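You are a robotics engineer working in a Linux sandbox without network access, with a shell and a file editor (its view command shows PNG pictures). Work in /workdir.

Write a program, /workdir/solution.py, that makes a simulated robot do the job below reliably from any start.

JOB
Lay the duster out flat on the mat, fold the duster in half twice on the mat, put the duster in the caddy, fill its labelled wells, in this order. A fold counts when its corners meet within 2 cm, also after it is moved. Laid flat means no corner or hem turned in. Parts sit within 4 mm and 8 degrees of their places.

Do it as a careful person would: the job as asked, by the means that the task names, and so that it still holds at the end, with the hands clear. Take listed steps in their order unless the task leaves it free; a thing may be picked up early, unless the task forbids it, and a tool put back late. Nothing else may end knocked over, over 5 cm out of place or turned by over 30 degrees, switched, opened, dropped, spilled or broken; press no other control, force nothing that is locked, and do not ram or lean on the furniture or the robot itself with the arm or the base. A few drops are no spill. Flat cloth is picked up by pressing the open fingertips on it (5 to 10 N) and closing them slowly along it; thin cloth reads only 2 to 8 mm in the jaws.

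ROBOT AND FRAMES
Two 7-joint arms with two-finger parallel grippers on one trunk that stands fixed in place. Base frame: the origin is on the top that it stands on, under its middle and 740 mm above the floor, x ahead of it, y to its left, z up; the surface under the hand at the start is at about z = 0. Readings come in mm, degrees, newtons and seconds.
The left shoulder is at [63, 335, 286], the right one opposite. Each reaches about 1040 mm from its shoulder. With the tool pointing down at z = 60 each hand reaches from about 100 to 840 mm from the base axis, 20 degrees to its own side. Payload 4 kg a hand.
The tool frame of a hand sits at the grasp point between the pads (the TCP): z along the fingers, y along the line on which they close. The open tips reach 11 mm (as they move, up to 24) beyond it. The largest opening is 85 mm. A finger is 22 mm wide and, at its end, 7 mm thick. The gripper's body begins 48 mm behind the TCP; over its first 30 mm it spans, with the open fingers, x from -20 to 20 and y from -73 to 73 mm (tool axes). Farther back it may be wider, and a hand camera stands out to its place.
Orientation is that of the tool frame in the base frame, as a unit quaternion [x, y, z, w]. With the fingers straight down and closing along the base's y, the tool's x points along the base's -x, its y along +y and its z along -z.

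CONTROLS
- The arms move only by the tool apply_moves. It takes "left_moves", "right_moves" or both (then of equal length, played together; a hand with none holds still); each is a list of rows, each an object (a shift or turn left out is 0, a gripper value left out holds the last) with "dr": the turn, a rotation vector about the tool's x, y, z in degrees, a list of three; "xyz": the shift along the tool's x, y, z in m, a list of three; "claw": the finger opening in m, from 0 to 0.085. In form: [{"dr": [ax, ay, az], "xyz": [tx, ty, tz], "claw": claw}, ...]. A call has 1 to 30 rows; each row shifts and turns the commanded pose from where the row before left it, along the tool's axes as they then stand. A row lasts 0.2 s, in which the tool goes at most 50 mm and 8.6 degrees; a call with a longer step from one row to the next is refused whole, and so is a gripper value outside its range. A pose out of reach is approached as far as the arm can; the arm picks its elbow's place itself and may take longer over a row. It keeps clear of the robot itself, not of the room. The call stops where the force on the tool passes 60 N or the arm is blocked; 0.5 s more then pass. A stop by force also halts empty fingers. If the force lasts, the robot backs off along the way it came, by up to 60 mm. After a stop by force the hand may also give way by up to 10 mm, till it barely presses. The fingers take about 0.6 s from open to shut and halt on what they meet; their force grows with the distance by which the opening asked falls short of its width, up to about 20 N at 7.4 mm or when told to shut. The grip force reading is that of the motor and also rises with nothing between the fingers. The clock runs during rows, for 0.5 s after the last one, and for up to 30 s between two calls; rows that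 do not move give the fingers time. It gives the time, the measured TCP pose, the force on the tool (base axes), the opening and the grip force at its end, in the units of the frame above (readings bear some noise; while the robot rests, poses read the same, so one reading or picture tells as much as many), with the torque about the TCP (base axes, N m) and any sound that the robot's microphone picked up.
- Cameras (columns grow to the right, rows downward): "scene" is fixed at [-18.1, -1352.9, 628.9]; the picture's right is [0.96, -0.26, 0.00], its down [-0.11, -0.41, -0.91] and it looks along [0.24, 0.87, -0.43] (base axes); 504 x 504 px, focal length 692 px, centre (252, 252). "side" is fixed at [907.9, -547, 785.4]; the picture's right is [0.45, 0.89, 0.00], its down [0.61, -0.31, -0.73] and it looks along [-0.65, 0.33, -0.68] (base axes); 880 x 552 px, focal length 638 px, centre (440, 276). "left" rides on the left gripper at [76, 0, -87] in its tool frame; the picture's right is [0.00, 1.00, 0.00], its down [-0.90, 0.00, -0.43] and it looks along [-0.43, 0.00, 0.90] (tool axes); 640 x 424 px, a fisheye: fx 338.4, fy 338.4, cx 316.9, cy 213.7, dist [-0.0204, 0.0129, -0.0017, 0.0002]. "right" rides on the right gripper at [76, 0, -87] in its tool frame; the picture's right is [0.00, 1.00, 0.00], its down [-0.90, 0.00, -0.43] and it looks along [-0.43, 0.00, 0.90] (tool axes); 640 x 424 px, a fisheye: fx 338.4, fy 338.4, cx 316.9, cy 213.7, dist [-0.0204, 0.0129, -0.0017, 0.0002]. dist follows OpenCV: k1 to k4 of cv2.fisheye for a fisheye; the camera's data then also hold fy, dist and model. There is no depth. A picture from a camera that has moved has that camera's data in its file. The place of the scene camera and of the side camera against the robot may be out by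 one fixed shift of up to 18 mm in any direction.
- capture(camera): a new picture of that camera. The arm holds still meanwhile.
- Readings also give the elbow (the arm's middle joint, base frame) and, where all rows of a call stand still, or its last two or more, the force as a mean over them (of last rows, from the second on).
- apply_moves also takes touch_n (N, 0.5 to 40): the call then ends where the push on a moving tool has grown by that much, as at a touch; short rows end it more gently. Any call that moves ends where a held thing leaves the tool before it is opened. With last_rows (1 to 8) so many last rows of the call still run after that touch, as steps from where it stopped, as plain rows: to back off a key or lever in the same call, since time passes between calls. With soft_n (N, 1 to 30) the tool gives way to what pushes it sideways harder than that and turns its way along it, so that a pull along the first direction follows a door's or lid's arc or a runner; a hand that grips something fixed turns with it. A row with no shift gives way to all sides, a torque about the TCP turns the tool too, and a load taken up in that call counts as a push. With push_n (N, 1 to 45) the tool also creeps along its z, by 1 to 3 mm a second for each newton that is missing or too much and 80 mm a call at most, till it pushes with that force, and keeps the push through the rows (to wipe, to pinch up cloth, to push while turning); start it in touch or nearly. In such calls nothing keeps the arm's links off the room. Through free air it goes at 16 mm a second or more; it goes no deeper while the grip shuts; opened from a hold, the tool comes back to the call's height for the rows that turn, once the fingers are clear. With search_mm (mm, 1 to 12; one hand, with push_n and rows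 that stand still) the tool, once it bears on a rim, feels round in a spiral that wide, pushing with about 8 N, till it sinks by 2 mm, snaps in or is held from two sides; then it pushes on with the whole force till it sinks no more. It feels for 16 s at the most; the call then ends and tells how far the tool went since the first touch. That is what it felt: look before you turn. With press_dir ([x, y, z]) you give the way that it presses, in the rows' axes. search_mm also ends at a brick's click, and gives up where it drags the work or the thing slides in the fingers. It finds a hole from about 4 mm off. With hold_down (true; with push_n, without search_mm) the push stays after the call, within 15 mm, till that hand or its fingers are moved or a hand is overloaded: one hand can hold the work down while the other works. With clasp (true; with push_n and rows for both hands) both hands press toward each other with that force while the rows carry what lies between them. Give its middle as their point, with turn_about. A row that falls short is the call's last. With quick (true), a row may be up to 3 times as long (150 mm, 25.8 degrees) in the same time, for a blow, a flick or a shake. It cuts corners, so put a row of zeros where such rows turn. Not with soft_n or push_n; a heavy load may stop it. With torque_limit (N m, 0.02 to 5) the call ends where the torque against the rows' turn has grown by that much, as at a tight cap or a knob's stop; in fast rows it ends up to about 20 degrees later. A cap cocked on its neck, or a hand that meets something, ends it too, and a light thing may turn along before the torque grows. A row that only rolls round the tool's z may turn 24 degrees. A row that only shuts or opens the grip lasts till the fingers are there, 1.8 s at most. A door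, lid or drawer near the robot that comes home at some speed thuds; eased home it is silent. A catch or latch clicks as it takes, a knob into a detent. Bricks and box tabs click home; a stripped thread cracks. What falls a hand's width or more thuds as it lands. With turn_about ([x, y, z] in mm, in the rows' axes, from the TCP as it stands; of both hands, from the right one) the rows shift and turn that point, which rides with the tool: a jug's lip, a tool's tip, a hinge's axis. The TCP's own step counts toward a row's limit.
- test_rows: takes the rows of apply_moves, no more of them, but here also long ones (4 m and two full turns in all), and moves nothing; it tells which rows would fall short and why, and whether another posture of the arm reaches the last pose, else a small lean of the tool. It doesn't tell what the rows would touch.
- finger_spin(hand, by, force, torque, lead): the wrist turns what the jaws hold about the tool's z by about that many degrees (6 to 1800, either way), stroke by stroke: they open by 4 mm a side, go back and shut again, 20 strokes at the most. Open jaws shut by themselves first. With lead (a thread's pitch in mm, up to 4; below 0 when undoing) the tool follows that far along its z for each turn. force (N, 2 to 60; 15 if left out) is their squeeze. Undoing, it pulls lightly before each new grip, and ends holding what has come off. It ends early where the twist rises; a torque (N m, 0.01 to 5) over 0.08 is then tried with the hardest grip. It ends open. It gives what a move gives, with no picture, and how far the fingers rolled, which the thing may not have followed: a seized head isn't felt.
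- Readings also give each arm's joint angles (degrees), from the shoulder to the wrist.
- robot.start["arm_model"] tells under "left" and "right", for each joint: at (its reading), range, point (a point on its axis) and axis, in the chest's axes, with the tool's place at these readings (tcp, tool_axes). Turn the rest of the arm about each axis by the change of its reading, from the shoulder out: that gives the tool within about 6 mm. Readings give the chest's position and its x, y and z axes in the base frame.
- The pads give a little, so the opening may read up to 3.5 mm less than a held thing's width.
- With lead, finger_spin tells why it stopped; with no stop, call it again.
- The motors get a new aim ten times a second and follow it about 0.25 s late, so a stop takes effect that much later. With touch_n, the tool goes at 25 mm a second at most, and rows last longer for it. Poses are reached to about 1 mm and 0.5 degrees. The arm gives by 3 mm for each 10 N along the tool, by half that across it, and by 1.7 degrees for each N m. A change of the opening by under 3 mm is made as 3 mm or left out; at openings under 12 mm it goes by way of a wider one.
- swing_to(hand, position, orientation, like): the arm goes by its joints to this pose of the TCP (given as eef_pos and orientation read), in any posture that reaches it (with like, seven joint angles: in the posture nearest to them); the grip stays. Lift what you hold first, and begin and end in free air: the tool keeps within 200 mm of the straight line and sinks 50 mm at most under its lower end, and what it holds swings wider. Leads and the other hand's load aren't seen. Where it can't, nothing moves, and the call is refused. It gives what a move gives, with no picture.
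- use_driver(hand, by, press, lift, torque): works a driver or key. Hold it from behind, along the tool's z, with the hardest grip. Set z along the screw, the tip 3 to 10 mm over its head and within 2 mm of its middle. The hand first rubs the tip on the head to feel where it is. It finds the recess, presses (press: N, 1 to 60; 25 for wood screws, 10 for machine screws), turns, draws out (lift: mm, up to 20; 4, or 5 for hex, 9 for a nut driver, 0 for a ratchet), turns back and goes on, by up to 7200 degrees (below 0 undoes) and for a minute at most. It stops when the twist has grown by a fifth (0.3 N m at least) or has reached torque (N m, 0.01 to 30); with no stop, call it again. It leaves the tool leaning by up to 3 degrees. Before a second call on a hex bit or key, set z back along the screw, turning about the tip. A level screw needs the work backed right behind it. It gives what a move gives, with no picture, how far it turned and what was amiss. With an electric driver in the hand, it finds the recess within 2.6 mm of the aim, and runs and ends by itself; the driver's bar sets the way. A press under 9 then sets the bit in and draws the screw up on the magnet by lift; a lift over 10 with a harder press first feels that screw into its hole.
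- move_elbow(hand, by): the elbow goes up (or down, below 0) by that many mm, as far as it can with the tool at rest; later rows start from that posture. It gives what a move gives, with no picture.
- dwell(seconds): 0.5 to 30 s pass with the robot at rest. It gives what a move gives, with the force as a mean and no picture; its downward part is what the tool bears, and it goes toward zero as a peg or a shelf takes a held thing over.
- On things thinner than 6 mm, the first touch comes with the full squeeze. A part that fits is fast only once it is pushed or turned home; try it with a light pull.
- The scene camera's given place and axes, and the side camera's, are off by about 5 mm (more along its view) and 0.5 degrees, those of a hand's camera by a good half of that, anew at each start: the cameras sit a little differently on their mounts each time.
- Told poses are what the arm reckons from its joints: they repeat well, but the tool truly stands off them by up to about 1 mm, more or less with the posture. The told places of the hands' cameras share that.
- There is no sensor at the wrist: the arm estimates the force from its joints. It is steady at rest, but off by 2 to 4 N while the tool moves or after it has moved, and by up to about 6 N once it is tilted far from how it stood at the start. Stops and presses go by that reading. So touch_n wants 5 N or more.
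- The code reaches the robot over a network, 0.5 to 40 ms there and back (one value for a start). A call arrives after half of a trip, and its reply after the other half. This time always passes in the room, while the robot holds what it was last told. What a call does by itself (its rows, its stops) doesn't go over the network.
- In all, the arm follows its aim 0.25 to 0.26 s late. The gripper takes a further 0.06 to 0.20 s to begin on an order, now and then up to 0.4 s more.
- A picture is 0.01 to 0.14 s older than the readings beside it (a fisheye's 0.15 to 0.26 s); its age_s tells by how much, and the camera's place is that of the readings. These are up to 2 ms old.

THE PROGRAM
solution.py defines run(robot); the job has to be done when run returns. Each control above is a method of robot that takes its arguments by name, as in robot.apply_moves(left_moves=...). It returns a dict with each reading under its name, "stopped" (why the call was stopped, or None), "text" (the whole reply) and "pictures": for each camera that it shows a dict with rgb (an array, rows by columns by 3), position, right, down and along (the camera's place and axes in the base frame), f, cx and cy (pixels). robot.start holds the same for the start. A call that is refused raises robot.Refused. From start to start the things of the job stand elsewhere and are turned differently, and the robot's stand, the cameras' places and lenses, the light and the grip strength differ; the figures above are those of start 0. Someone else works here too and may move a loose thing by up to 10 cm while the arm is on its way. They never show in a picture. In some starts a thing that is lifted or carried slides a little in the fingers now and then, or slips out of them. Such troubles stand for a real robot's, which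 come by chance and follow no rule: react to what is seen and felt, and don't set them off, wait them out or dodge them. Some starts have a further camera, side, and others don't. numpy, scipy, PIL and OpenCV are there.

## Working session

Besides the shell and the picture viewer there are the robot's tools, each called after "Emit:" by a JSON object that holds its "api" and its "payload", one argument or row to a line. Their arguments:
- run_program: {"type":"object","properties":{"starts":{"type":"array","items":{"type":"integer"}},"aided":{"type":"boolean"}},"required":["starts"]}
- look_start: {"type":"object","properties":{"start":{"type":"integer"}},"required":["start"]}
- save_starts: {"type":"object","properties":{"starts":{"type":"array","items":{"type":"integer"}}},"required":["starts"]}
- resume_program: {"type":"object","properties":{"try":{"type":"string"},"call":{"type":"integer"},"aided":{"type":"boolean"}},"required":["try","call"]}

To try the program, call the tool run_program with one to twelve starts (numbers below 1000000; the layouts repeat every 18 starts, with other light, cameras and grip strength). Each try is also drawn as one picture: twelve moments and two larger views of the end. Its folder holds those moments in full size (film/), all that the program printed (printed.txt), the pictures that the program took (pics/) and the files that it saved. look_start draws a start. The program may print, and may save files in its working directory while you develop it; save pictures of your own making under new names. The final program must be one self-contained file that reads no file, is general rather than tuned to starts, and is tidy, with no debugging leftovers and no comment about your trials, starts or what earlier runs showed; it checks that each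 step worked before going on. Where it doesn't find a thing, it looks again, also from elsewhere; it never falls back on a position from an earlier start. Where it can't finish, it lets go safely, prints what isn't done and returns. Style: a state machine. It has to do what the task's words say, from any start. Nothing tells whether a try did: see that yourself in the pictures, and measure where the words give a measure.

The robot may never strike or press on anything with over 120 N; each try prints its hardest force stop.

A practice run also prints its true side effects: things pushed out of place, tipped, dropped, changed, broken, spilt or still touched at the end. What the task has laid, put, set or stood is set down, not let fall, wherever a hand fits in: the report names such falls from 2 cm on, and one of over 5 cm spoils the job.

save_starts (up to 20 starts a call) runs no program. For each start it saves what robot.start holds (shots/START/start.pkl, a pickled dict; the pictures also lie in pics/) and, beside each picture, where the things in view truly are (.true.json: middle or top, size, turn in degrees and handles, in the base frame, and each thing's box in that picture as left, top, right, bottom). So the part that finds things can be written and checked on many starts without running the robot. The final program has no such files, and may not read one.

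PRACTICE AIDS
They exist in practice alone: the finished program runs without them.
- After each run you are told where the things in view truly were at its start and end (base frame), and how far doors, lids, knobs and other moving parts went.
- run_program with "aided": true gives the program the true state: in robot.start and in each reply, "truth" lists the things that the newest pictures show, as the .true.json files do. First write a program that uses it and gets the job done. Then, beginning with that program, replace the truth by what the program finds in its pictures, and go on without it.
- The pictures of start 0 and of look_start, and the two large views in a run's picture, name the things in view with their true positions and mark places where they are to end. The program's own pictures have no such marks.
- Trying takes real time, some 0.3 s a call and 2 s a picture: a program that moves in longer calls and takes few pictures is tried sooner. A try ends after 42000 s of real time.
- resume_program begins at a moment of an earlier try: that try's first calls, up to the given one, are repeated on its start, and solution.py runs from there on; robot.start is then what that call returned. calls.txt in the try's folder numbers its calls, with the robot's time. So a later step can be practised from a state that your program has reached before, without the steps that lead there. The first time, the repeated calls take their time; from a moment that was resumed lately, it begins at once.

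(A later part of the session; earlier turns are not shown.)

```bash
cd /workdir && cat src/p1_core.py src/p4_cloth.py
```

```text
"""Lay the duster flat, fold it twice, put it in the caddy and fill the caddy's wells.

Lengths are in mm and angles in degrees.  Once the mat has been found, places are given in the
mat's frame: the origin is its middle, u runs along an edge toward the caddy, v to the left of
that, z up.  Headings count from u toward v.
"""
import collections
import contextlib
import dataclasses
import functools
import itertools
import math
import re

import cv2
import numpy as np
from scipy import ndimage, optimize
from scipy.spatial.transform import Rotation

UP = np.array([0.0, 0.0, 1.0])
HANDS = ("left", "right")
CAMERA = np.array([76.0, 0.0, -87.0])      # a hand camera in its tool frame
WRIST = 310.0                              # from the TCP back to the wrist
MAT_TOP = 2.0
CLOTH = 360.0                              # the duster's side
WALL = 425.0                               # the hands stay at lower v than this


class Trouble(Exception):
    """A step did not go as it should."""


# ---------------------------------------------------------------- geometry

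def along(heading):
    """The level unit vector with this heading."""
    return np.array([math.cos(math.radians(heading)), math.sin(math.radians(heading)), 0.0])


def heading_of(vector):
    return math.degrees(math.atan2(vector[1], vector[0]))


def wrap(angle, period=360.0):
    return (angle + period / 2) % period - period / 2


def at(point, z):
    """The point moved to height z."""
    return np.array([point[0], point[1], z], float)


def span(a, b):
    """The level distance between two points."""
    return math.hypot(a[0] - b[0], a[1] - b[1])


def tip_over(toward, angle):
    return Rotation.from_rotvec(along(toward + 90) * math.radians(angle))


def down(camera, lean=0.0, toward=None):
    """Fingers down, the camera on the side given by a heading, the wrist leaning to another."""
    upright = Rotation.from_euler("z", camera + 180, degrees=True) * Rotation.from_quat([0, 1, 0, 0])
    return tip_over(camera if toward is None else toward, lean) * upright


def attitude(rot):
    """The camera's heading, and the lean as a rotation vector in axes turned by that heading."""
    fingers = rot.apply(UP)
    lean = tip_over(heading_of(-fingers), math.degrees(math.atan2(span(fingers, UP), -fingers[2])))
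    camera = heading_of((lean.inv() * rot).apply([1, 0, 0]))
    return camera, Rotation.from_euler("z", -camera, degrees=True).apply(lean.as_rotvec())


def by_tips(tips, rot, gap=0.0):
    """The pose that has the lowest edge of the fingertips at a point."""
    beyond = math.sqrt(57.5 ** 2 - (gap / 2 - 5.5) ** 2) - 33
    tcp = np.asarray(tips, float) - rot.apply(UP) * beyond + UP * 11 * abs(rot.apply([1, 0, 0])[2])
    return tcp, rot


def by_camera(place, rot):
    """The pose that has the hand's camera at a point."""
    return np.asarray(place, float) - rot.apply(CAMERA), rot


class Frame:
    """A level frame, given in the base frame."""

    def __init__(self, origin=(0, 0, 0), heading=0.0):
        self.origin = at(origin, 0)
        self.turn = Rotation.from_euler("z", heading, degrees=True)

    def to_base(self, point):
        return self.origin + self.turn.apply(np.asarray(point, float))

    def from_base(self, point):
        return self.turn.inv().apply(np.asarray(point, float) - self.origin)


# ---------------------------------------------------------------- arms

class Chain:
    """The joints of one arm, in the base frame."""

    def __init__(self, model, chest):
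        self.zero = np.array(model["at"])
        self.limits = np.array(model["range"])
        self.points = np.array(model["point"]) + chest
        self.axes = np.array(model["axis"]) / np.linalg.norm(model["axis"], axis=1)[:, None]
        self.tcp = np.array(model["tcp"]) + chest
        self.tool = Rotation.from_matrix(np.array(model["tool_axes"]).T).as_matrix()

    def forward(self, angles):
        rot, shift, points, axes = np.eye(3), np.zeros(3), [], []
        for point, axis, angle in zip(self.points, self.axes, angles - self.zero):
            points.append(rot @ point + shift)
            axes.append(rot @ axis)
            turn = cv2.Rodrigues(axes[-1] * math.radians(angle))[0]
            rot, shift = turn @ rot, turn @ (shift - points[-1]) + points[-1]
        return rot @ self.tcp + shift, rot @ self.tool, np.array(points), np.array(axes)

    def solve(self, place, rot):
        """Joint angles with the elbow up, and by how much they miss the pose."""
        out = heading_of(place - rot.apply(UP) * WRIST - self.points[0])
        sign = np.sign(self.axes[0][2])
        angles = np.array([sign * out, 20, 0, 100, 0, 60, -sign * wrap(out - heading_of(rot.apply([1, 0, 0])))])
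        goal = rot.as_matrix()
        for _ in range(60):
            tcp, tool, points, axes = self.forward(angles)
            miss = np.r_[place - tcp, 300 * cv2.Rodrigues(goal @ tool.T)[0].ravel()]
            jacobian = np.vstack([np.cross(axes, tcp - points).T, 300 * axes.T])
            inverse = jacobian.T @ np.linalg.inv(jacobian @ jacobian.T + 100 * np.eye(6))
            elbow_up = np.array([0, 0, -0.5 * math.radians(angles[2]), 0, 0, 0, 0])
            change = inverse @ miss + elbow_up - inverse @ (jacobian @ elbow_up)
            change *= min(1.0, 0.4 / max(np.abs(change).max(), 1e-9))
            angles = np.clip(angles + np.degrees(change), self.limits[:, 0], self.limits[:, 1])
            if np.abs(change).max() < 1e-3:
                break
        return angles, np.linalg.norm(miss)


class Arms:
    """Both arms, moved by poses in the work frame."""

    def __init__(self, robot):
        self.robot = robot
        self.now = robot.start
        self.frame = Frame()
        chest = np.array(robot.start["chest position"])
        self.chains = {hand: Chain(robot.start["arm_model"][hand], chest) for hand in HANDS}

    def pose(self, hand):
        return (self.frame.from_base(self.now[hand + "_eef_pos"]),
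                self.frame.turn.inv() * Rotation.from_quat(self.now[hand + "_orientation"]))

    def place(self, hand):
        return self.pose(hand)[0]

    def tips(self, hand):
        """Where the tips of a shut hand are."""
        place, rot = self.pose(hand)
        return place + rot.apply(UP) * 24

    def gap(self, hand):
        return self.now[hand + "_finger_gap"]

    def force(self, hand):
        return self.frame.turn.inv().apply(self.now[hand + "_wrist_force"])

    def foot(self, hand):
        return at(self.frame.from_base(self.chains[hand].points[0]), 0)

    def posture(self, hand, pose):
        return self.chains[hand].solve(self.frame.to_base(pose[0]), self.frame.turn * pose[1])

    def call(self, name, **arguments):
        try:
            self.now = getattr(self.robot, name)(**arguments)
        except self.robot.Refused as refusal:
            raise Trouble(f"a move was refused: {refusal}") from refusal
        return self.now["stopped"]

    def between(self, hand, start, end):
        """The way from one pose to another, as a function of 0 to 1, rolling as the wrist allows."""
        (camera0, lean0), (camera1, lean1) = attitude(start[1]), attitude(end[1])
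        out0, out1 = (heading_of(p - rot.apply(UP) * WRIST - self.foot(hand)) for p, rot in (start, end))
        roll = wrap(out1 - out0) + wrap(camera1 - out1) - wrap(camera0 - out0)
        if abs(wrap(roll)) < 60:
            roll = wrap(roll)

        def pose(share):
            camera = camera0 + roll * share
            lean = Rotation.from_euler("z", camera, degrees=True).apply(lean0 + (lean1 - lean0) * share)
            return start[0] + (end[0] - start[0]) * share, Rotation.from_rotvec(lean) * down(camera)
        return pose

    def move(self, step=45.0, rest=0, slack=12.0, again=True, **arguments):
        """Take the hands through lists of (place, rotation[, gap]); None keeps what was.

        Returns True where a touch that was asked for ended the move.
        """
        ways = {hand: arguments.pop(hand) for hand in HANDS if hand in arguments}
        ends = {hand: self.pose(hand) for hand in ways}
        rows, trails = {hand: [] for hand in ways}, {hand: [] for hand in ways}
        for stage in zip(*ways.values()):
            legs, count = {}, 1
            for hand, (place, rot, *gap) in zip(ways, stage):
                start = ends[hand]
                ends[hand] = (start[0] if place is None else np.asarray(place, float),
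                              start[1] if rot is None else rot)
                leg = self.between(hand, start, ends[hand])
                rate = max((leg(s)[1].inv() * leg(s + 0.01)[1]).magnitude() for s in (0, 0.5, 0.99)) * 100
                count = max(count, math.ceil(np.linalg.norm(ends[hand][0] - start[0]) / step),
                            math.ceil(math.degrees(rate) / 8.2))
                legs[hand] = leg, {"claw": gap[0] / 1000} if gap else {}
            for hand, (leg, claw) in legs.items():
                poses = [leg(i / count) for i in range(count + 1)]
                trails[hand] += poses[:-1]
                rows[hand] += [{"xyz": (rot0.inv().apply(place1 - place0) / 1000).tolist(),
                                "dr": (rot0.inv() * rot1).as_rotvec(degrees=True).tolist(), **claw}
                               for (place0, rot0), (place1, rot1) in zip(poses, poses[1:])]
        rows = {hand: some + [{}] * rest for hand, some in rows.items()}
        for first in range(0, len(next(iter(rows.values()))), 30):
            part = {hand + "_moves": some[first:first + 30] for hand, some in rows.items()}
            stopped = self.call("apply_moves", **part, **arguments)
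            if stopped and "as much as was asked" in stopped:
                return True
            if stopped and "left the tool" in stopped and min(map(self.gap, ways)) > 20:
                return self.go(step=step, rest=rest, slack=slack, **ends, **arguments)
            if stopped and "blocked" in stopped and again:
                row = max(0, first + int(re.search(r"row (\d+)|$", stopped)[1] or 0) - 5)
                self.go(again=False, slack=60, **{hand: trail[:row + 1][-1] for hand, trail in trails.items()})
            if stopped:
                raise Trouble(f"a move was stopped: {stopped}")
        for hand, (place, rot) in ends.items():
            reached, turned = self.pose(hand)
            if np.linalg.norm(reached - place) > slack or (turned.inv() * rot).magnitude() > 0.15:
                if again:
                    return self.go(step=step, rest=rest, slack=slack, again=False, **ends, **arguments)
                raise Trouble("a move fell short of its pose")
        return False

    def go(self, **arguments):
        """Like move, with one pose for a hand."""
        return self.move(**{key: [value] if key in HANDS else value for key, value in arguments.items()})

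    def shift(self, **arguments):
        """Like go, with a shift for a hand."""
        return self.go(**{key: (self.place(key) + value, None) if key in HANDS else value
                          for key, value in arguments.items()})

    def jaws(self, **gaps):
        """Set the openings, and wait till the fingers stand."""
        self.go(**{hand: (None, None, gap) for hand, gap in gaps.items()}, rest=1)
        self.await_fingers(gaps)

    def await_fingers(self, gaps):
        for _ in range(3):
            before = {hand: self.gap(hand) for hand in gaps}
            if all(abs(before[hand] - gap) < 4 for hand, gap in gaps.items()):
                break
            self.call("dwell", seconds=0.5)
            if all(abs(before[hand] - self.gap(hand)) < 0.5 for hand in gaps):
                break

    def pinch(self, hands, opening, push=6.0, inward=None):
        """Press the open fingertips on cloth and shut them slowly.

        With inward, the hand follows so that only the outer finger slides, in that direction.
        """
        gaps = [opening, *np.arange(opening - 5.5, 11.9, -5.5), 0.0]
        arguments = {}
        for hand in hands:
            to_tool = self.pose(hand)[1].inv()
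            follow = np.zeros(3) if inward is None else to_tool.apply(inward) / 2000
            closing = [{"claw": gap / 1000, "xyz": (follow * (wider - gap)).tolist()}
                       for wider, gap in zip(gaps, gaps[1:])]
            arguments[hand + "_moves"] = [{}] * 3 + closing + [{}] * 3
            if len(hands) == 1:
                arguments["press_dir"] = to_tool.apply(-UP).tolist()
        stopped = self.call("apply_moves", push_n=push, **arguments)
        if stopped:
            raise Trouble(f"a pinch was stopped: {stopped}")

    def drag(self, **shifts):
        """Press the fingertips on cloth and draw it along by a shift for each hand."""
        count = int(max(map(np.linalg.norm, shifts.values())) / 6) + 1
        steps = {hand: self.pose(hand)[1].inv().apply(shift) / count / 1000 for hand, shift in shifts.items()}
        rows = {hand + "_moves": [{}] * 3 + [{"xyz": step.tolist()}] * count + [{}] for hand, step in steps.items()}
        stopped = self.call("apply_moves", push_n=5, **rows)
        if stopped:
            raise Trouble(f"a stroke was stopped: {stopped}")

    def settle(self, hand):
        """Sink the last few mm, till the hand or what it holds bears lightly on something."""
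        downward = self.pose(hand)[1].inv().apply(-UP).tolist()
        self.call("apply_moves", **{hand + "_moves": [{}] * 8}, push_n=5, press_dir=downward)

    def swing(self, hand, pose):
        """Go to a pose by the joints, into the posture with the elbow up."""
        stopped = self.call("swing_to", hand=hand, position=self.frame.to_base(pose[0]).tolist(),
                            orientation=(self.frame.turn * pose[1]).as_quat().tolist(),
                            like=self.posture(hand, pose)[0].tolist())
        if stopped:
            raise Trouble(f"a swing was stopped: {stopped}")

    def raise_elbow(self, hand, allowed=45):
        """Bring an elbow that has sunk to one side back up, in free air."""
        if abs(self.now[hand + "_joint angles"][2]) > allowed:
            self.swing(hand, self.pose(hand))

    def reaches(self, hand, pose):
        """Whether the arm has this pose well within its range."""
        chain = self.chains[hand]
        wrist = self.frame.to_base(pose[0] - pose[1].apply(UP) * WRIST)
        if not 262 < np.linalg.norm(wrist - chain.points[1]) < 722:
            return False
        angles, miss = self.posture(hand, pose)
        room = np.minimum(angles - chain.limits[:, 0], chain.limits[:, 1] - angles)
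        return miss < 3 and bool(np.all(room > [5, 5, 5, 2, 5, 8, 18]))

    def route(self, hand, pose):
        """The poses by which a raised hand gets to another: straight, or by way of upright ones at an easy reach."""
        start = self.pose(hand)
        way = [self.between(hand, start, pose)(share) for share in (0.1, 0.3, 0.5, 0.7, 0.9)]
        wrists = np.array([place - rot.apply(UP) * WRIST for place, rot in way])
        shoulder = self.frame.from_base(self.chains[hand].points[1])
        if np.linalg.norm(wrists - shoulder, axis=1).max() < 724 and wrists[:, 1].max() < WALL - 50:
            return [pose]
        stations = []
        for place, rot in (start, pose):
            inward = along(heading_of(shoulder - place)) * np.clip(span(shoulder, place) - 480, 0, 130)
            stations.append((place + inward, down(attitude(rot)[0])))
        return [*stations, pose]
# ---------------------------------------------------------------- the duster

OUTWARD = np.array([[-1.0, -1, 0], [1, -1, 0], [1, 1, 0], [-1, 1, 0]])      # toward each corner
HALF = CLOTH, CLOTH / 2 - 6, 18                   # the folded duster's length and width, and their tolerance
ROUGH_HALF = CLOTH - 10, CLOTH / 2 - 10, 40
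QUARTER = CLOTH / 2 - 2, CLOTH / 2 - 2, 19


class Shape:
    """The duster's outline from above, with its corners at (-u, -v), (+u, -v), (+u, +v) and (-u, +v)."""

    def __init__(self, area, outline):
        self.area, self.outline = area, outline
        turn = wrap(cv2.minAreaRect(outline[:, :2].astype(np.float32))[2], 90)
        diagonals = Rotation.from_euler("z", turn, degrees=True).apply(unit(OUTWARD))
        corners, bluntness = [], []
        for diagonal in diagonals:
            depth = (outline @ diagonal).max() - outline @ diagonal
            corners.append(outline[depth < 1.5].mean(0) + diagonal * 2)
            bluntness.append(np.ptp(outline[depth < 6] @ np.cross(UP, diagonal)))
        self.corners, self.bluntness = np.array(corners), np.array(bluntness)
        self.middle = self.corners.mean(0)
        self.sides = np.linalg.norm(np.roll(self.corners, -1, 0) - self.corners, axis=1)

    def measures(self, length, width, tolerance):
        """Whether it is a whole rectangle of this size along u and v."""
        return (np.abs(self.sides - [length, width] * 2).max() < tolerance
                and self.area > 0.9 * (length - tolerance / 2) * (width - tolerance / 2))

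    def lies_open(self):
        """Whether it lies on the mat in one layer, but for its corners."""
        return self.measures(CLOTH, CLOTH, 70) and span(self.middle, (90, 60)) < 110

    def end_at(self, level):
        """The point of the outline that lies farthest toward +u, within a finger's width of a value of v."""
        return np.array([self.outline[np.abs(self.outline[:, 1] - level) < 11, 0].max(), level, 0.0])

    def neighbours(self):
        """Places just inside the two points that look most like the ends of one hem; the right one first."""
        steps = np.linalg.norm(np.roll(self.outline, -1, 0) - self.outline, axis=1)
        marks = np.arange(0, steps.sum(), 3.0)
        points = self.outline[np.searchsorted(np.cumsum(steps), marks)]
        back, ahead = (unit(np.roll(points, shift, 0) - points) for shift in (11, -11))
        angles = np.degrees(np.arccos(np.clip((back * ahead).sum(1), -1, 1)))
        places = points + unit(back + ahead) * 33
        contour = self.outline[:, :2].astype(np.float32)
        tips = [i for i in np.flatnonzero(angles == ndimage.minimum_filter1d(angles, 21, mode="wrap"))
                if angles[i] < 150 and cv2.pointPolygonTest(contour, places[i, :2].tolist(), True) > 8]

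        def cost(pair):
            one, other = pair
            hem = abs(wrap(marks[one] - marks[other], steps.sum()))
            return (np.abs(angles[list(pair)] - 88).sum() + 0.3 * abs(hem - CLOTH)
                    + 0.1 * abs(span(points[one], points[other]) - CLOTH) + 0.04 * (points[one] + points[other])[0])

        pairs = [pair for pair in itertools.combinations(tips, 2) if 150 < span(*places[list(pair)]) < CLOTH - 25]
        return sorted(places[list(min(pairs, key=cost))], key=lambda place: place @ along(115)) if pairs else None


def cloth_mask(plan):
    mask = tidy(is_cloth(plan.rgb), 3)
    return cv2.morphologyEx(mask.astype(np.uint8), cv2.MORPH_CLOSE, np.ones((5, 5), np.uint8)) > 0


def find_cloth(view, middle, reach, z):
    """The shape of the duster, lying at about height z, or None."""
    plan = Plan(view, middle, reach, z)
    patches = plan.outlines(cloth_mask(plan))
    return Shape(*patches[0]) if patches and patches[0][0] > 6000 else None


def cloth_tip(view, middle, reach, z, heading):
    """The point of the duster near a place that lies farthest toward a heading, or None."""
    plan = Plan(view, middle, reach, z, 0.7)
    patches = [points for area, points in plan.outlines(cloth_mask(plan)) if area > 200]
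    if not patches:
        return None
    points = np.vstack(patches)
    tip = points[np.argmax(points @ along(heading))]
    return tip if np.abs(tip - middle)[:2].max() < reach - 3 else None


def across(lean_u, lean_v):
    """Jaws closing along u and the camera toward +v, then leant toward +u and +v."""
    return tip_over(90, lean_v) * down(90, lean_u, 0)


HANGING = down(-10, 28, 175), down(25, 5, 90)      # the left and the right hand, holding the duster up

# The folded duster's way into the tray: its closed corner's place in the tray's frame, and the turn.
INTO_TRAY = (-130, 175, 55, -65), (-66, 118, 65, -85), (-12, 54, 65, -95), (40, -10, 55, -95), (76, -54, 22, -95)

# The second fold turns the strip's end over like a page.  Each entry gives the fingertips' distance along
# the strip from the fold, their height, and how the hand leans toward +u and +v.
PAGE = {
    "left": [(140, 42, 0, 8), (110, 72, -8, 10), (66, 104, -8, 14), (6, 120, -5, 14),
             (-58, 98, -6, 10), (-113, 55, -6, 8), (-147, 17, -6, 6)],
    "right": [(142, 42, 50, 0), (110, 70, 42, 0), (60, 105, 18, -5), (0, 120, -15, -5),
              (-68, 98, -38, -3), (-123, 55, -43, 0), (-164, 15, -43, 0)],
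}
FROM_HEMS = {"left": 152.0, "right": 35.0}


def page_poses(corner, heading, first, last):
    """Both hands' poses on a part of the way over, given the hems' corner that lies still and the strip's heading."""
    return {hand: [by_tips(at(corner + along(heading) * (CLOTH / 2 + ahead) + along(heading + 90) * FROM_HEMS[hand], z),
                           across(*leans)) for ahead, z, *leans in PAGE[hand][first:last]] for hand in HANDS}


def side_by_side(middle, heading, distance, left, right):
    """Poses for the two hands' fingertips on a level line, the right one toward the heading."""
    half = along(heading) * distance / 2
    return by_tips(middle - half, left), by_tips(middle + half, right)


def both(pairs):
    """Pairs of poses as the arguments of a move."""
    return dict(zip(HANDS, map(list, zip(*pairs))))
```

```bash
cd /workdir && cat src/p5_job.py src/harness.py; cat k1.py kres.py x4.py build.py
```

```text
# ---------------------------------------------------------------- looking round

HOVER = 155.0                                  # a TCP height at which a hand clears all the items
LEFT_ASIDE = [-70, 270, 300], down(0), 85      # where the left hand waits
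HEAPED, RUMPLED, OPEN, FLAT, HALVED, QUARTERED, STOWED = range(7)


class Bench:
    """What is known of the things on the bench, and the ways to look at them."""

    def __init__(self, robot):
        self.arms = Arms(robot)
        self.mount = np.zeros(6)
        self.white = np.ones(3)
        self.caddy = None
        self.places = {}            # each item's foot and axis
        self.filled = []            # the items that stand in their wells
        self.stage = HEAPED         # how far the duster has got
        self.shape = None           # the duster as last seen
        self.lead = 45.0            # the heading of the folded duster's closed corner

    def view(self, picture=None):
        picture = picture or self.arms.robot.capture(camera="right")["pictures"]["right"]
        return View(picture, self.arms.frame, self.mount, self.white)

    def view_from(self, pose, left=None):
        """Take the right hand, open, to a pose and look; the left one may go to a pose meanwhile."""
        way = [(*station, 85) for station in self.arms.route("right", pose)]
        self.arms.move(right=way, rest=1, slack=40, **({"left": [left] * len(way)} if left else {}))
        self.arms.raise_elbow("right")
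        return self.view()

    def overhead(self, middle, height):
        """The pose from which the picture is centred on a place and the fingers hide little."""
        return by_camera(at(middle, height), down(90, -13))

    def ground(self, points):
        """The height of what a thing rests on at these places."""
        in_tray = np.abs(self.caddy.local(points)[..., :2]).max(-1) < Caddy.TRAY
        return np.where(in_tray, self.heap() - 8, np.where(self.caddy.distance(points) < 0, Caddy.TOP, 0.0))

    def heap(self):
        return {HEAPED: 56.0, STOWED: 22.0}.get(self.stage, 12.0)

    def first_look(self):
        """Find the caddy, learn from its wells how the camera sits, and give the pictures taken."""
        arms = self.arms
        aside = heading_of(arms.place("left") - arms.foot("left")) - 8
        parked = at(arms.foot("left") + along(aside) * 300, 330), down(aside)
        view, out = self.view(), heading_of(arms.place("right") - arms.foot("right"))
        for turn, reach in ((0, 560), (30, 500), (-25, 500), (15, 400)):
            if find_wells(view):
                break
            view = self.view_from((at(arms.foot("right") + along(out + turn) * reach, 300), down(out + turn)),
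                                  left=parked)
        wells = find_wells(view)
        if not wells:
            raise Trouble("the caddy was not found")
        caddy = Caddy.through(wells)
        row = caddy.place(0, Caddy.ROW)
        out = heading_of(row - arms.foot("right"))
        ahead = out + wrap(caddy.heading - out, 180)
        pictures = [view.picture]
        for turn, height in ((-90, 150), (10, 300), (90, 150)):
            arms.go(right=(at(row, height), down(ahead + turn)), left=parked, rest=1)
            pictures.append(self.view().picture)
        self.mount, misfit = calibrate(pictures, arms.frame)
        wells = find_wells(self.view(pictures[-1]))
        if misfit > 0.8 or not wells:
            raise Trouble("the pictures of the wells do not agree")
        self.white = table_colour([self.view(picture) for picture in pictures[1:]], Caddy.through(wells))
        return pictures

    def find_frame(self, wells_picture):
        """Find the mat and work in its frame from now on; give the picture that showed it."""
        arms = self.arms
        caddy = Caddy.through(find_wells(self.view(wells_picture)))
        toward = heading_of(caddy.middle)
        for ahead, left, height in ((270, 60, 470), (230, 110, 520), (330, 20, 520)):
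            lookout = along(toward) * ahead + along(toward + 90) * left
            view = self.view_from(by_camera(at(lookout, height), down(toward + 90, -13)))
            mat = find_mat(view)
            if mat:
                toward = heading_of(caddy.middle - mat[0])
                arms.frame = Frame(mat[0], toward + wrap(mat[1] - toward, 90))
                self.caddy = Caddy.through(find_wells(self.view(wells_picture)))
                return view.picture
        raise Trouble("the mat was not found")

    def check_caddy(self, view):
        """Make sure from a view, or from others, where the caddy stands; True if it has not moved."""
        empty = [name for name in Caddy.WELLS if name not in self.filled]

        def in_place(view):
            wells = trace_wells(view, self.caddy)
            return sum(span(wells[name], self.caddy.well(name)) < 5 for name in empty if name in wells)

        for side in (None, 0, 70, -70):
            if side is not None:
                view = self.view_from(self.overhead(self.caddy.place(side - 30, 130), 320))
            wells = {name: place for name, place in find_wells(view, 2).items() if name in empty}
            found = Caddy.through(wells) if len(wells) > 1 else None
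            if in_place(view) >= min(2, len(empty)):
                self.caddy = found if len(wells) > 2 else self.caddy
                return True
            if found and abs(wrap(found.heading - self.caddy.heading)) < 45:
                for name in self.filled:
                    self.places[name] = at(found.well(name), Caddy.FLOOR), UP
                self.caddy = found
                return False
        raise Trouble("the caddy was not found")

    def find_items(self, views):
        """Find the items that are not in their wells, from more sides where the views leave doubt."""
        lookouts = [by_camera([470, 0, 340], down(10, 8)), by_camera([420, 150, 360], down(-60, 5)),
                    self.overhead([220, 60], 470), by_camera([560, 200, 330], down(20, 0)),
                    by_camera([330, -60, 330], down(70, 0))]
        missing = [name for name in ITEMS if name not in self.filled]
        for count, lookout in enumerate(lookouts):
            views.append(self.view_from(lookout))
            for name in list(missing) if len(views) > 2 else ():
                foot, axis, score, lead = find_item(views[-3:], ITEMS[name], np.array([330.0, 80, 0]), 360, self.ground)
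                if score > 0.33 and lead > 0.1 - 0.03 * count:
                    self.places[name] = foot, axis
                    missing.remove(name)
            if not missing:
                return
        raise Trouble(f"the {missing[0]} was not found")


# ---------------------------------------------------------------- moving the items

SPOTS = [np.array([u, v, 0.0]) for u in range(590, 220, -24) for v in range(-70, 330, 24)]


def in_the_way(foot):
    """Whether a thing at this place would hinder the work with the duster."""
    return foot[0] < 335 or foot[1] < 250


def upright_pose(hold, foot, camera):
    """The hand's pose in which an item, held so, stands on a place."""
    rot = down(camera, math.degrees(math.atan2(-hold[1][0], -hold[1][2])))
    return foot - rot.apply(hold[0]), rot


class Porter(Bench):
    """Takes the items with the right hand, carries them and stands them down.

    A hold is an item's foot and axis in the tool frame.
    """

    def posts(self, but):
        """The things that the hand has to keep clear of, as upright posts."""
        posts = [(self.arms.foot("right"), 55, 340), (self.arms.frame.from_base([0, 0, 0]), 80, 900),
                 (at(LEFT_ASIDE[0], 0), 150, 900)]
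        for name, (foot, axis) in self.places.items():
            item = ITEMS[name]
            if name != but and axis[2] > 0.7:
                posts.append((foot, item.width / 2, foot[2] + item.height + 2))
            elif name != but:
                posts += [(foot + axis * item.height * share, item.width / 2 + 4, foot[2] + item.width / 2)
                          for share in (0.1, 0.37, 0.63, 0.9)]
        return posts

    def room_at(self, pose, name, gap, hold=None):
        """How much room the right hand has at a pose, with the item in it if a hold is given."""
        hand = pose[0] + pose[1].apply(hand_points(round(gap)))
        load = [pose[0] + pose[1].apply(item_points(ITEMS[name], *hold))] if hold else []
        return min(room(np.vstack([hand, *load]), self.posts(name), self.caddy, self.heap()), hand[:, 2].min() + 14)

    def can_be_at(self, pose, name, least):
        """Whether the open hand has this much room at a pose, and gets there from above."""
        return (self.room_at(pose, name, ITEMS[name].width + 20) > least
                and all(self.arms.reaches("right", (place, pose[1])) for place in (pose[0], at(pose[0], HOVER))))

    def grasps(self, name, for_well):
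        """The ways to take an item, as (cost, pose)."""
        item, (foot, axis) = ITEMS[name], self.places[name]
        out = heading_of(foot - self.arms.foot("right"))
        if axis[2] > 0.7:
            best = self.caddy.heading + 20 if for_well else out
            return [(0.12 * lean + 0.02 * abs(wrap(out + turn - best)),
                     (foot + UP * item.grip, down(out + turn, lean)))
                    for lean in ((0,) if for_well else (0, 10, 20, 28, 36)) for turn in range(-135, 136, 15)]
        choices = []
        for lean, bank, side, share in itertools.product(range(-24, 45, 8), (0, -12, 12), (0, 180), (0.53, 0.68, 0.33)):
            rot = tip_over(heading_of(axis) + 90, bank) * down(heading_of(axis) + side, lean, heading_of(axis))
            middle = foot + axis * min(item.height * share, item.grip)
            floor = foot[2] - item.width / 2 + 3 + (item.width / 2 + 14) * abs(rot.apply([0, 1, 0])[2])
            back = max(0.0, (by_tips(at(middle, floor), rot, item.width)[0][2] - middle[2]) / -rot.apply(UP)[2])
            cost = 0.2 * abs(lean - 28) + 0.3 * abs(bank) + side / 30 + 30 * abs(share - 0.53)
            choices.append((cost, (middle - rot.apply(UP) * back, rot)))
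        return choices

    def grasp_pose(self, name, least, for_well=False):
        gap = ITEMS[name].width + 20
        choices = [(cost - min(self.room_at(pose, name, gap), 16), pose) for cost, pose in self.grasps(name, for_well)]
        return next((pose for _, pose in sorted(choices, key=lambda choice: choice[0])
                     if self.can_be_at(pose, name, least)), None)

    def free_spots(self, name):
        """Places where an item can stand, the best first."""
        others = self.posts(name)
        here = self.arms.place("right")
        free = [spot for spot in SPOTS if self.caddy.distance(spot) > 62
                and all(span(spot, foot) > radius + 52 for foot, radius, _ in others)]
        if self.stage == STOWED:
            return sorted(free, key=lambda spot: span(spot, here))
        return sorted(free, key=lambda spot: span(spot, here) + 2000 if in_the_way(spot)
                      else 2 * abs(spot[1] - min(310, 560 - spot[0] / 2)) - spot[0])

    def spot_pose(self, name, hold):
        """A pose in which the held item stands on a free place, or failing that lies there easy to take."""
        arms = self.arms
        start = arms.pose("right")
        camera = attitude(start[1])[0]
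        turns = sorted(range(-180, 180, 15), key=abs)
        spots = self.free_spots(name)
        standing = (upright_pose(hold, spot, camera + turn) for spot in spots for turn in turns)
        headings = (heading_of(spots[0] - arms.foot("right")) + side for side in (100, -100, 130, -130))
        yaws = [Rotation.from_euler("z", heading - heading_of(start[1].apply(hold[1])), degrees=True)
                for heading in headings]
        lying = ((at(spot, ITEMS[name].width / 2) - (yaw * start[1]).apply(hold[0] + hold[1] * 50), yaw * start[1])
                 for spot in spots if spot[1] < 280 for yaw in yaws)
        for pose in itertools.chain(standing, lying):
            if self.can_be_at(pose, name, 8) and self.room_at(pose, name, ITEMS[name].width, hold) > 12:
                way = arms.between("right", start, pose)
                if all(arms.reaches("right", way(share)) for share in (0.3, 0.55, 0.8)):
                    return pose
        raise Trouble(f"there is no free place for the {name}")

    def sight(self, name, grasp):
        """Look at an item from above the pose to take it in; True if it is where it was thought to be."""
        item, (foot, axis) = ITEMS[name], self.places[name]
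        above = at(grasp[0], HOVER + foot[2]), grasp[1]
        aside = above[0] + at(grasp[1].apply([50, 0, 0]), 0), grasp[1]
        roomy = self.room_at(aside, name, 85) > 10 and self.arms.reaches("right", aside)
        find = find_standing if axis[2] > 0.7 else find_lying
        middle = foot + axis * item.height / 2
        *place, score = find([self.view_from(aside if roomy else above)], item, middle, 110, self.ground)
        in_place = span(place[0], foot) < 9 and place[1] @ axis > 0.98
        if score < (0.12 if in_place else 0.22):
            raise Trouble(f"the {name} is not where it was")
        self.places[name] = tuple(place)
        return in_place

    def roll_clear(self, name):
        """Roll a lying item, with the fingertips on its top, away from what keeps the hand off it."""
        arms, item, (foot, axis) = self.arms, ITEMS[name], self.places[name]
        sides = [heading_of(axis) + turn for turn in (90, -90) if axis[2] < 0.7]
        ways = sorted(map(along, sides), key=lambda way: -room(item_points(item, foot + way * 25, axis),
                                                               self.posts(name), self.caddy, 0))
        for way, lean, side in itertools.product(ways[:1], (0, 15, -15), sides):
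            top = foot + axis * item.height * 0.45 + UP * (item.width / 2 + 4)
            place, rot = by_tips(top - way * 7, down(side, lean, heading_of(axis)))
            if self.can_be_at((place, rot), name, 0):
                arms.move(right=[(*station, 0) for station in arms.route("right", (at(place, HOVER), rot))])
                arms.go(right=(place, rot), step=15)
                arms.settle("right")
                arms.shift(right=way * 42, step=4)
                arms.go(right=(at(arms.place("right"), HOVER), None))
                return
        raise Trouble(f"the {name} cannot be reached")

    def take(self, name, pose):
        """Lower the hand round an item, grip it and give the hold."""
        arms, item = self.arms, ITEMS[name]
        above = at(pose[0], HOVER + self.places[name][0][2]), pose[1]
        arms.move(right=[(*station, item.width + 20) for station in arms.route("right", above)])
        free = arms.force("right")[2]
        if arms.go(right=pose, step=10, touch_n=15) or arms.force("right")[2] > free + 7:
            raise Trouble(f"the hand met something at the {name}")
        arms.go(right=pose)
        arms.go(right=(None, None, 0), rest=1)
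        foot, axis = self.places[name]
        place, rot = arms.pose("right")
        flat = np.array([1, 0, 1])
        hold = rot.inv().apply(foot - place) * flat, unit(rot.inv().apply(axis) * flat)
        return self.check_hold(name, hold)[0]

    def check_hold(self, name, hold):
        """Look how the item sits in the fingers; give the hold, whether it is as it was, and the view."""
        if abs(self.arms.gap("right") - ITEMS[name].width) > 5:
            raise Trouble(f"the {name} is not in the hand")
        view = self.view()
        seen = find_held(view, ITEMS[name], self.arms.pose("right"), hold)
        same = np.linalg.norm(seen[0] - hold[0]) < 4 and seen[1] @ hold[1] > math.cos(math.radians(4))
        return hold if same else seen, same, view

    def carry(self, name, hold, end):
        """Carry the held item to a little above a pose, as low as the things on the way allow."""
        arms, item = self.arms, ITEMS[name]
        start = arms.pose("right")
        base = max(start[0][2], end[0][2]) + 18
        bends = [np.array([u, v, 0.0]) for u in (230, 290, 360, 450) for v in (0, 120, 220, 290)]

        def length(bend):
            return span(start[0], bend) + span(bend, end[0])

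        heights = (0, 24), (0, 10), (24, 10), (60, 10), (110, 10)
        for (lift, margin), bend in itertools.product(heights, [None, *sorted(bends, key=length)[:9]]):
            way = [(at(place, base + lift), rot) for place, rot in (start, end)]
            if bend is not None:
                turned = arms.between("right", *way)(span(start[0], bend) / length(bend))[1]
                way.insert(1, (at(bend, base + lift), turned))
            least = min(margin, *(self.room_at(pose, name, item.width, hold) - 1 for pose in (way[0], way[-1])))
            if all(self.room_at(arms.between("right", *leg)(share), name, item.width, hold) > least
                   for leg in zip(way, way[1:]) for share in np.linspace(0, 1, 14)):
                break
        arms.move(right=[*way, (end[0] + UP * 18, end[1])], step=22, rest=1)

    def let_go(self, name):
        arms = self.arms
        arms.go(right=(None, None, ITEMS[name].width + 18), rest=1)
        arms.go(right=(at(arms.place("right"), HOVER), None), step=30)

    def stand_down(self, name, hold):
        """Stand the held item on a free place."""
        arms = self.arms
        pose = self.spot_pose(name, hold)
        self.carry(name, hold, pose)
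        spot, upright = pose[0] + pose[1].apply(hold[0]), pose[1].apply(hold[1])[2] > 0.7
        for _ in range(3):
            hold, same, _ = self.check_hold(name, hold)
            if same or not upright:
                break
            pose = upright_pose(hold, spot, attitude(pose[1])[0])
            arms.move(right=[(arms.place("right") + UP * 8, None), (pose[0] + UP * 12, pose[1])], step=15, rest=1)
        if not arms.go(right=(pose[0] + UP, pose[1]), step=5, touch_n=12):
            arms.settle("right")
        place, rot = arms.pose("right")
        self.places[name] = place + rot.apply(hold[0]), UP if upright else rot.apply(hold[1])
        self.let_go(name)

    def beside_well(self, name, hold):
        """A pose on the table with room for the held item, from which its well is seen."""
        caddy, width = self.caddy, ITEMS[name].width
        shifts = sorted(itertools.product(range(-90, 31, 15), range(-10, 51, 15)), key=np.linalg.norm)
        poses = [upright_pose(hold, caddy.place(Caddy.WELLS[name][0] + ahead, Caddy.ROW + 50 + width / 2 + left),
                              caddy.heading) for ahead, left in shifts]
        return max(poses, key=lambda pose: min(self.room_at((pose[0] + UP * 18, pose[1]), name, width, hold), 13))

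    def insert(self, name, hold):
        """Stand the held item in its well; False if it has slid in the fingers on the way."""
        arms, caddy = self.arms, self.caddy
        self.carry(name, hold, self.beside_well(name, hold))
        hold, same, view = self.check_hold(name, hold)
        well = trace_disc(view, caddy.well(name), Caddy.WELLS[name][1])
        if not same or well is None:
            self.stand_down(name, hold)
            return False
        place, rot = upright_pose(hold, well, caddy.heading)
        arms.move(right=[(at(arms.place("right"), place[2] + 14), rot), (place + UP * 14, rot)], step=15, rest=1)
        hold, same, _ = self.check_hold(name, hold)
        if not same:
            self.stand_down(name, hold)
            return False
        for height in (7, 4):
            arms.go(right=(place + UP * height, rot))
        seated = place[2] - Caddy.TOP + Caddy.FLOOR
        for _ in range(2):
            arms.go(right=(at(place, seated - 2), rot), step=4, touch_n=8)
            if arms.place("right")[2] > seated + 8:
                arms.call("apply_moves", right_moves=[{}] * 3, push_n=9, search_mm=5)
            if arms.place("right")[2] < seated + 8:
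                self.places[name] = at(well, Caddy.FLOOR), UP
                self.let_go(name)
                return True
            arms.go(right=(place + UP * 5, rot))
        self.stand_down(name, self.check_hold(name, hold)[0])
        return False
import pickle, time, json, traceback
STATE=None
_log=open('log.txt','w')
def log(*a): print(*a,file=_log,flush=True)
np.set_printoptions(precision=1,suppress=True,linewidth=200)
_UV=Frame((110,-103,0),-45)
class Spy:
    def __init__(s,r): s.r=r; s.start=r.start; s.Refused=r.Refused; s.n=0; s.last=r.start; s.truth={}; s.note(r.start)
    def note(s,L):
        for t in L.get('truth') or []: s.truth[t['name']+('_top' if 'top' in t else '')]=t
    def __getattr__(s,name):
        def f(**kw):
            if time.time()-T0>LIMIT or s.n>900: raise SystemError('harness limit')
            try: L=getattr(s.r,name)(**kw)
            except s.r.Refused as e:
                log('REFUSED',name,e); raise
            s.n+=1; s.note(L)
            if name=='capture':
                log(f'#{s.n} capture',kw['camera'],_dust(L)); _items(L,s)
                if False: json.dump(L['truth'],open(f'truth_{s.n:03d}.json','w'))
                return L
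            if name=='test_rows': log(f'#{s.n} test',L['text'][:300]); return L
            s.last=L
            hs=[h for h in HANDS if h+'_moves' in kw or kw.get('hand')==h] or HANDS
            for h in hs:
                log(f"#{s.n} t={L['clock']:.1f} {name[:2]} {h[0]} {_UV.from_base(L[h+'_eef_pos'])} F={_UV.turn.inv().apply(L[h+'_wrist_force'])} gap={L[h+'_finger_gap']} J={np.round(L[h+'_joint angles']).astype(int)}",L['stopped'] or '')
            ex=[l for l in L['text'].split('\n') if not re.match(r'(clock|left_|right_|chest|truth)',l)]
            ex=' '.join(ex).strip()
            if ex: log('     >',ex[:400])
            d=_dust(L)
            if d and d!=getattr(s,'_d',None) : log('     ',d)
            s.__dict__['_d']=d
            return L
        if name.startswith('_'): raise AttributeError(name)
        return f
import re
def _items(L,s):
    seen=s.__dict__.setdefault('_i',{})
    for t in L.get('truth') or []:
        if any(k in t['name'] for k in('oil','polish','grease','brush')) or t['name']=='caddy' and 'centre' in t:
            now=(_UV.from_base(t['centre']),t.get('tilt',0)); was=seen.get(t['name'])
            if was is None or np.abs(was[0]-now[0]).max()>2 or abs(was[1]-now[1])>2: log('      true',t['name'],now[0],'tilt',now[1]); seen[t['name']]=now
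def _dust(L):
    for t in L.get('truth') or []:
        if t['name']=='duster':
            c=np.array(t['own_corners']);d=c[:,None]-c[None]
            return f"own {np.round(_UV.from_base(c)).astype(int).tolist()} D {np.linalg.norm(d[...,:2],axis=-1).max():.0f}/{np.linalg.norm(d,axis=-1).max():.0f} open {t['lies_open']} top {t['top_z']}"
    return ''
STOP=None; FIRST=None; NOREC=True
def _wrap(name):
    f=globals()[name]
    def g(*a,**k):
        r=f(*a,**k)
        if name=='find_cloth' and r is not None: log('   cloth',np.round(r.corners[:,:2]).astype(int).tolist(),'sides',r.sides,'area',round(r.area/360**2,3),'blunt',r.bluntness)
        elif name in('find_standing','find_lying'): log('  ',name[5:],a[1].width,r[0],round(heading_of(r[1])),round(r[2],2))
        elif name=='find_held': log('   held',a[1].width,r[0],'was',a[3][0],'tilt',round(math.degrees(math.atan2(r[1][0],-r[1][2])-math.atan2(a[3][1][0],-a[3][1][2])),1))
        elif name=='trace_disc':
            if sys._getframe(1).f_code.co_name not in('<dictcomp>','trace_wells'): log('   disc',a[1],r)
        else: log('  ',name,r)
        return r
    globals()[name]=g
import sys
for _n in('find_cloth','cloth_tip','find_standing','find_lying','find_held','trace_disc','calibrate','find_mat'): _wrap(_n)
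def _dump(job):
    d={k:v for k,v in job.__dict__.items() if k not in('arms',)}
    def pl(v): return ('obj',type(v).__name__,v.__dict__) if type(v).__name__ in('Caddy','Shape') else v
    return {k:pl(v) for k,v in d.items()},job.arms.frame.__dict__,job.model
def make(robot):
    robot=Spy(robot); state='survey'
    if STATE:
        state,n,(d,fr,model)=pickle.loads(STATE); robot.start.update(model); robot.n=n
    job=Job(robot); job.model={k:robot.start[k] for k in('arm_model','chest position')}
    if STATE:
        for k,v in d.items():
            if isinstance(v,tuple) and v and isinstance(v[0],str) and v[0]=='obj': o=object.__new__(globals()[v[1]]); o.__dict__=v[2]; v=o
            setattr(job,k,v)
        job.arms.frame.__dict__=fr
        if 'lead' not in d and job.stage: job.stage+=1
    for nm in [n for n in STATES if hasattr(job,n)]:
        def w(f=getattr(job,nm),nm=nm):
            log(f'== {nm} after call {robot.n} rt={time.time()-T0:.0f} cpu={time.process_time():.0f}')
            d=_dump(job); d=({k:v for k,v in d[0].items() if not callable(v) and k!='troubles'},)+d[1:]
            pickle.dump((nm,robot.n,d),open(f'state_{robot.n:03d}_{nm}.pkl','wb'))
            if nm==STOP or nm=='recover' and STOP and NOREC: return 'done'
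            try: return f()
            except Trouble as t:
                log('!! TROUBLE',t)
                for c in ('side','right'):
                    if SNAP and c in CAMS: robot.capture(camera=c)
                raise
        setattr(job,nm,w)
    return job,FIRST or state
SNAP=False; LIMIT=2600; CAMS=['right']
STATES=['recover','survey','park','smooth','lay_anew','check','spread','fold_once','align','fold_twice','put_in','fill']
T0=time.time()
def run(robot):
    if 'side' in robot.start.get('pictures',{}) or STATE: CAMS.append('side')
    job,state=make(robot)
    try: job.run(state)
    except Trouble: pass
    except Exception: log(traceback.format_exc())
    log(f'== end rt={time.time()-T0:.0f}')
def resume(robot,n=None):
    CAMS.append('side'); job,state=make(robot); job.arms.robot.n=n or job.arms.robot.n; return job,job.arms
def guarded(f):
    def run(robot):
        try: f(robot)
        except Exception: log(traceback.format_exc())
    return run
# stress: tip items over with the hand, let the program stand them up again; then fill the wells
@guarded
def run(robot):
    job,state=make(robot); arms=job.arms
    rng=np.random.default_rng(int(abs(robot.start['right_joint angles'][0]*100+robot.start['pictures']['right']['rgb'].sum()))%100000)
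    def go(state,until,most=14):
        for _ in range(most):
            try: state=getattr(job,state)()
            except Trouble as t: state='recover'
            if state=='choose': state=job.choose()
            if state in until: return state
        raise SystemError('stuck')
    def tip():
        for name in rng.permutation([n for n in('oil','grease','brush') if n not in job.filled]):
            foot=job.places[name][0]; it=ITEMS[name]
            for h in rng.uniform(0,360,30):
                d=along(h); end=foot+d*130
                if not(-120<end[1]<380 and end[0]<640): continue
                a=by_tips(foot-d*(it.width/2+18)+UP*(min(it.height,80)-12),down(h if abs(wrap(h-45))<90 else h+180))
                b=(a[0]+d*45,a[1])
                if job.can_be_at(a,name,5) and job.can_be_at(b,name,5):
                    log(f'## tip {name} {h:.0f}')
                    arms.move(right=[(*s,0) for s in arms.route('right',(at(a[0],HOVER),a[1]))]); arms.go(right=a); arms.go(right=b,step=8)
                    arms.go(right=(at(b[0],HOVER+30),None)); return
    go('survey',('park',)); tip(); go('recover',('spread',),24)
    for _ in range(2): tip(); go('recover',('spread',))
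    job.stage=STOWED; job.heap=lambda:56.0
    for _ in range(4):
        tip(); n=len(job.filled); s=go('recover',('fill',))
        for _ in range(5):
            if len(job.filled)==n: s=go(s,('fill','check'))
    log('== end ok',job.filled)
import sys,glob,re
for d in sorted(sum((glob.glob(f'runs/{a}_*') for a in sys.argv[1:]),[])):
    o=[]
    for l in open(d+'/log.txt'):
        if l.startswith('## tip'): o.append('|'+l.split()[2][:2])
        elif l.startswith('== end'): o.append(l[3:].strip()[:8])
        elif l.startswith('=='): w=l.split(); o.append(w[1][0]+(w[4] if w[1][0]!='r' else ''))
        elif l.startswith('!!'): o.append('<'+l[11:].strip().replace('a move was stopped: stopped in ','').replace('(right hand): ','')[:34]+'>')
        elif 'Error' in l and not l.startswith(' '): o.append(l.strip()[:60])
    print(d[5:],' '.join(o))
@guarded
def run(robot):
    job,arms=resume(robot,112)
    def snap():
        for c in('right','left'): arms.robot.capture(camera=c)
    log(arms.gap('left'),arms.gap('right'),arms.place('left'),arms.place('right'))
    snap()
    m=(arms.place('left')+arms.place('right'))/2; distance=span(arms.place('left'),arms.place('right'))
    def line(*places):
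        return both(side_by_side(place, 0, distance - 2, down(0), down(0)) for place in np.array(places, float))
    arms.move(step=25, **line((102, m[1], 60))); snap()
    arms.move(step=25, rest=4, **line((106, m[1], 195))); snap()
    arms.robot.capture(camera='scene')
    arms.robot.capture(camera='side')
import sys,glob,os,pickle,re
# usage: build.py final | dev [harness] [state.pkl]
parts=''.join(open(f).read().rstrip('\n')+'\n\n\n' for f in sorted(glob.glob('/workdir/src/p*.py'))).rstrip('\n')+'\n'
open('/workdir/main.py','w').write(parts)
if sys.argv[1]=='final': out=parts
else:
    out=parts+'\n\n'+open('/workdir/src/harness.py').read()
    st=open(sys.argv[3],'rb').read() if len(sys.argv)>3 else None
    out+=f'\nSTATE={st!r}\n'
    if len(sys.argv)>2 and sys.argv[2]!='-': out+=open(sys.argv[2]).read()
open('/workdir/solution.py','w').write(out)
compile(out,'solution.py','exec')
```

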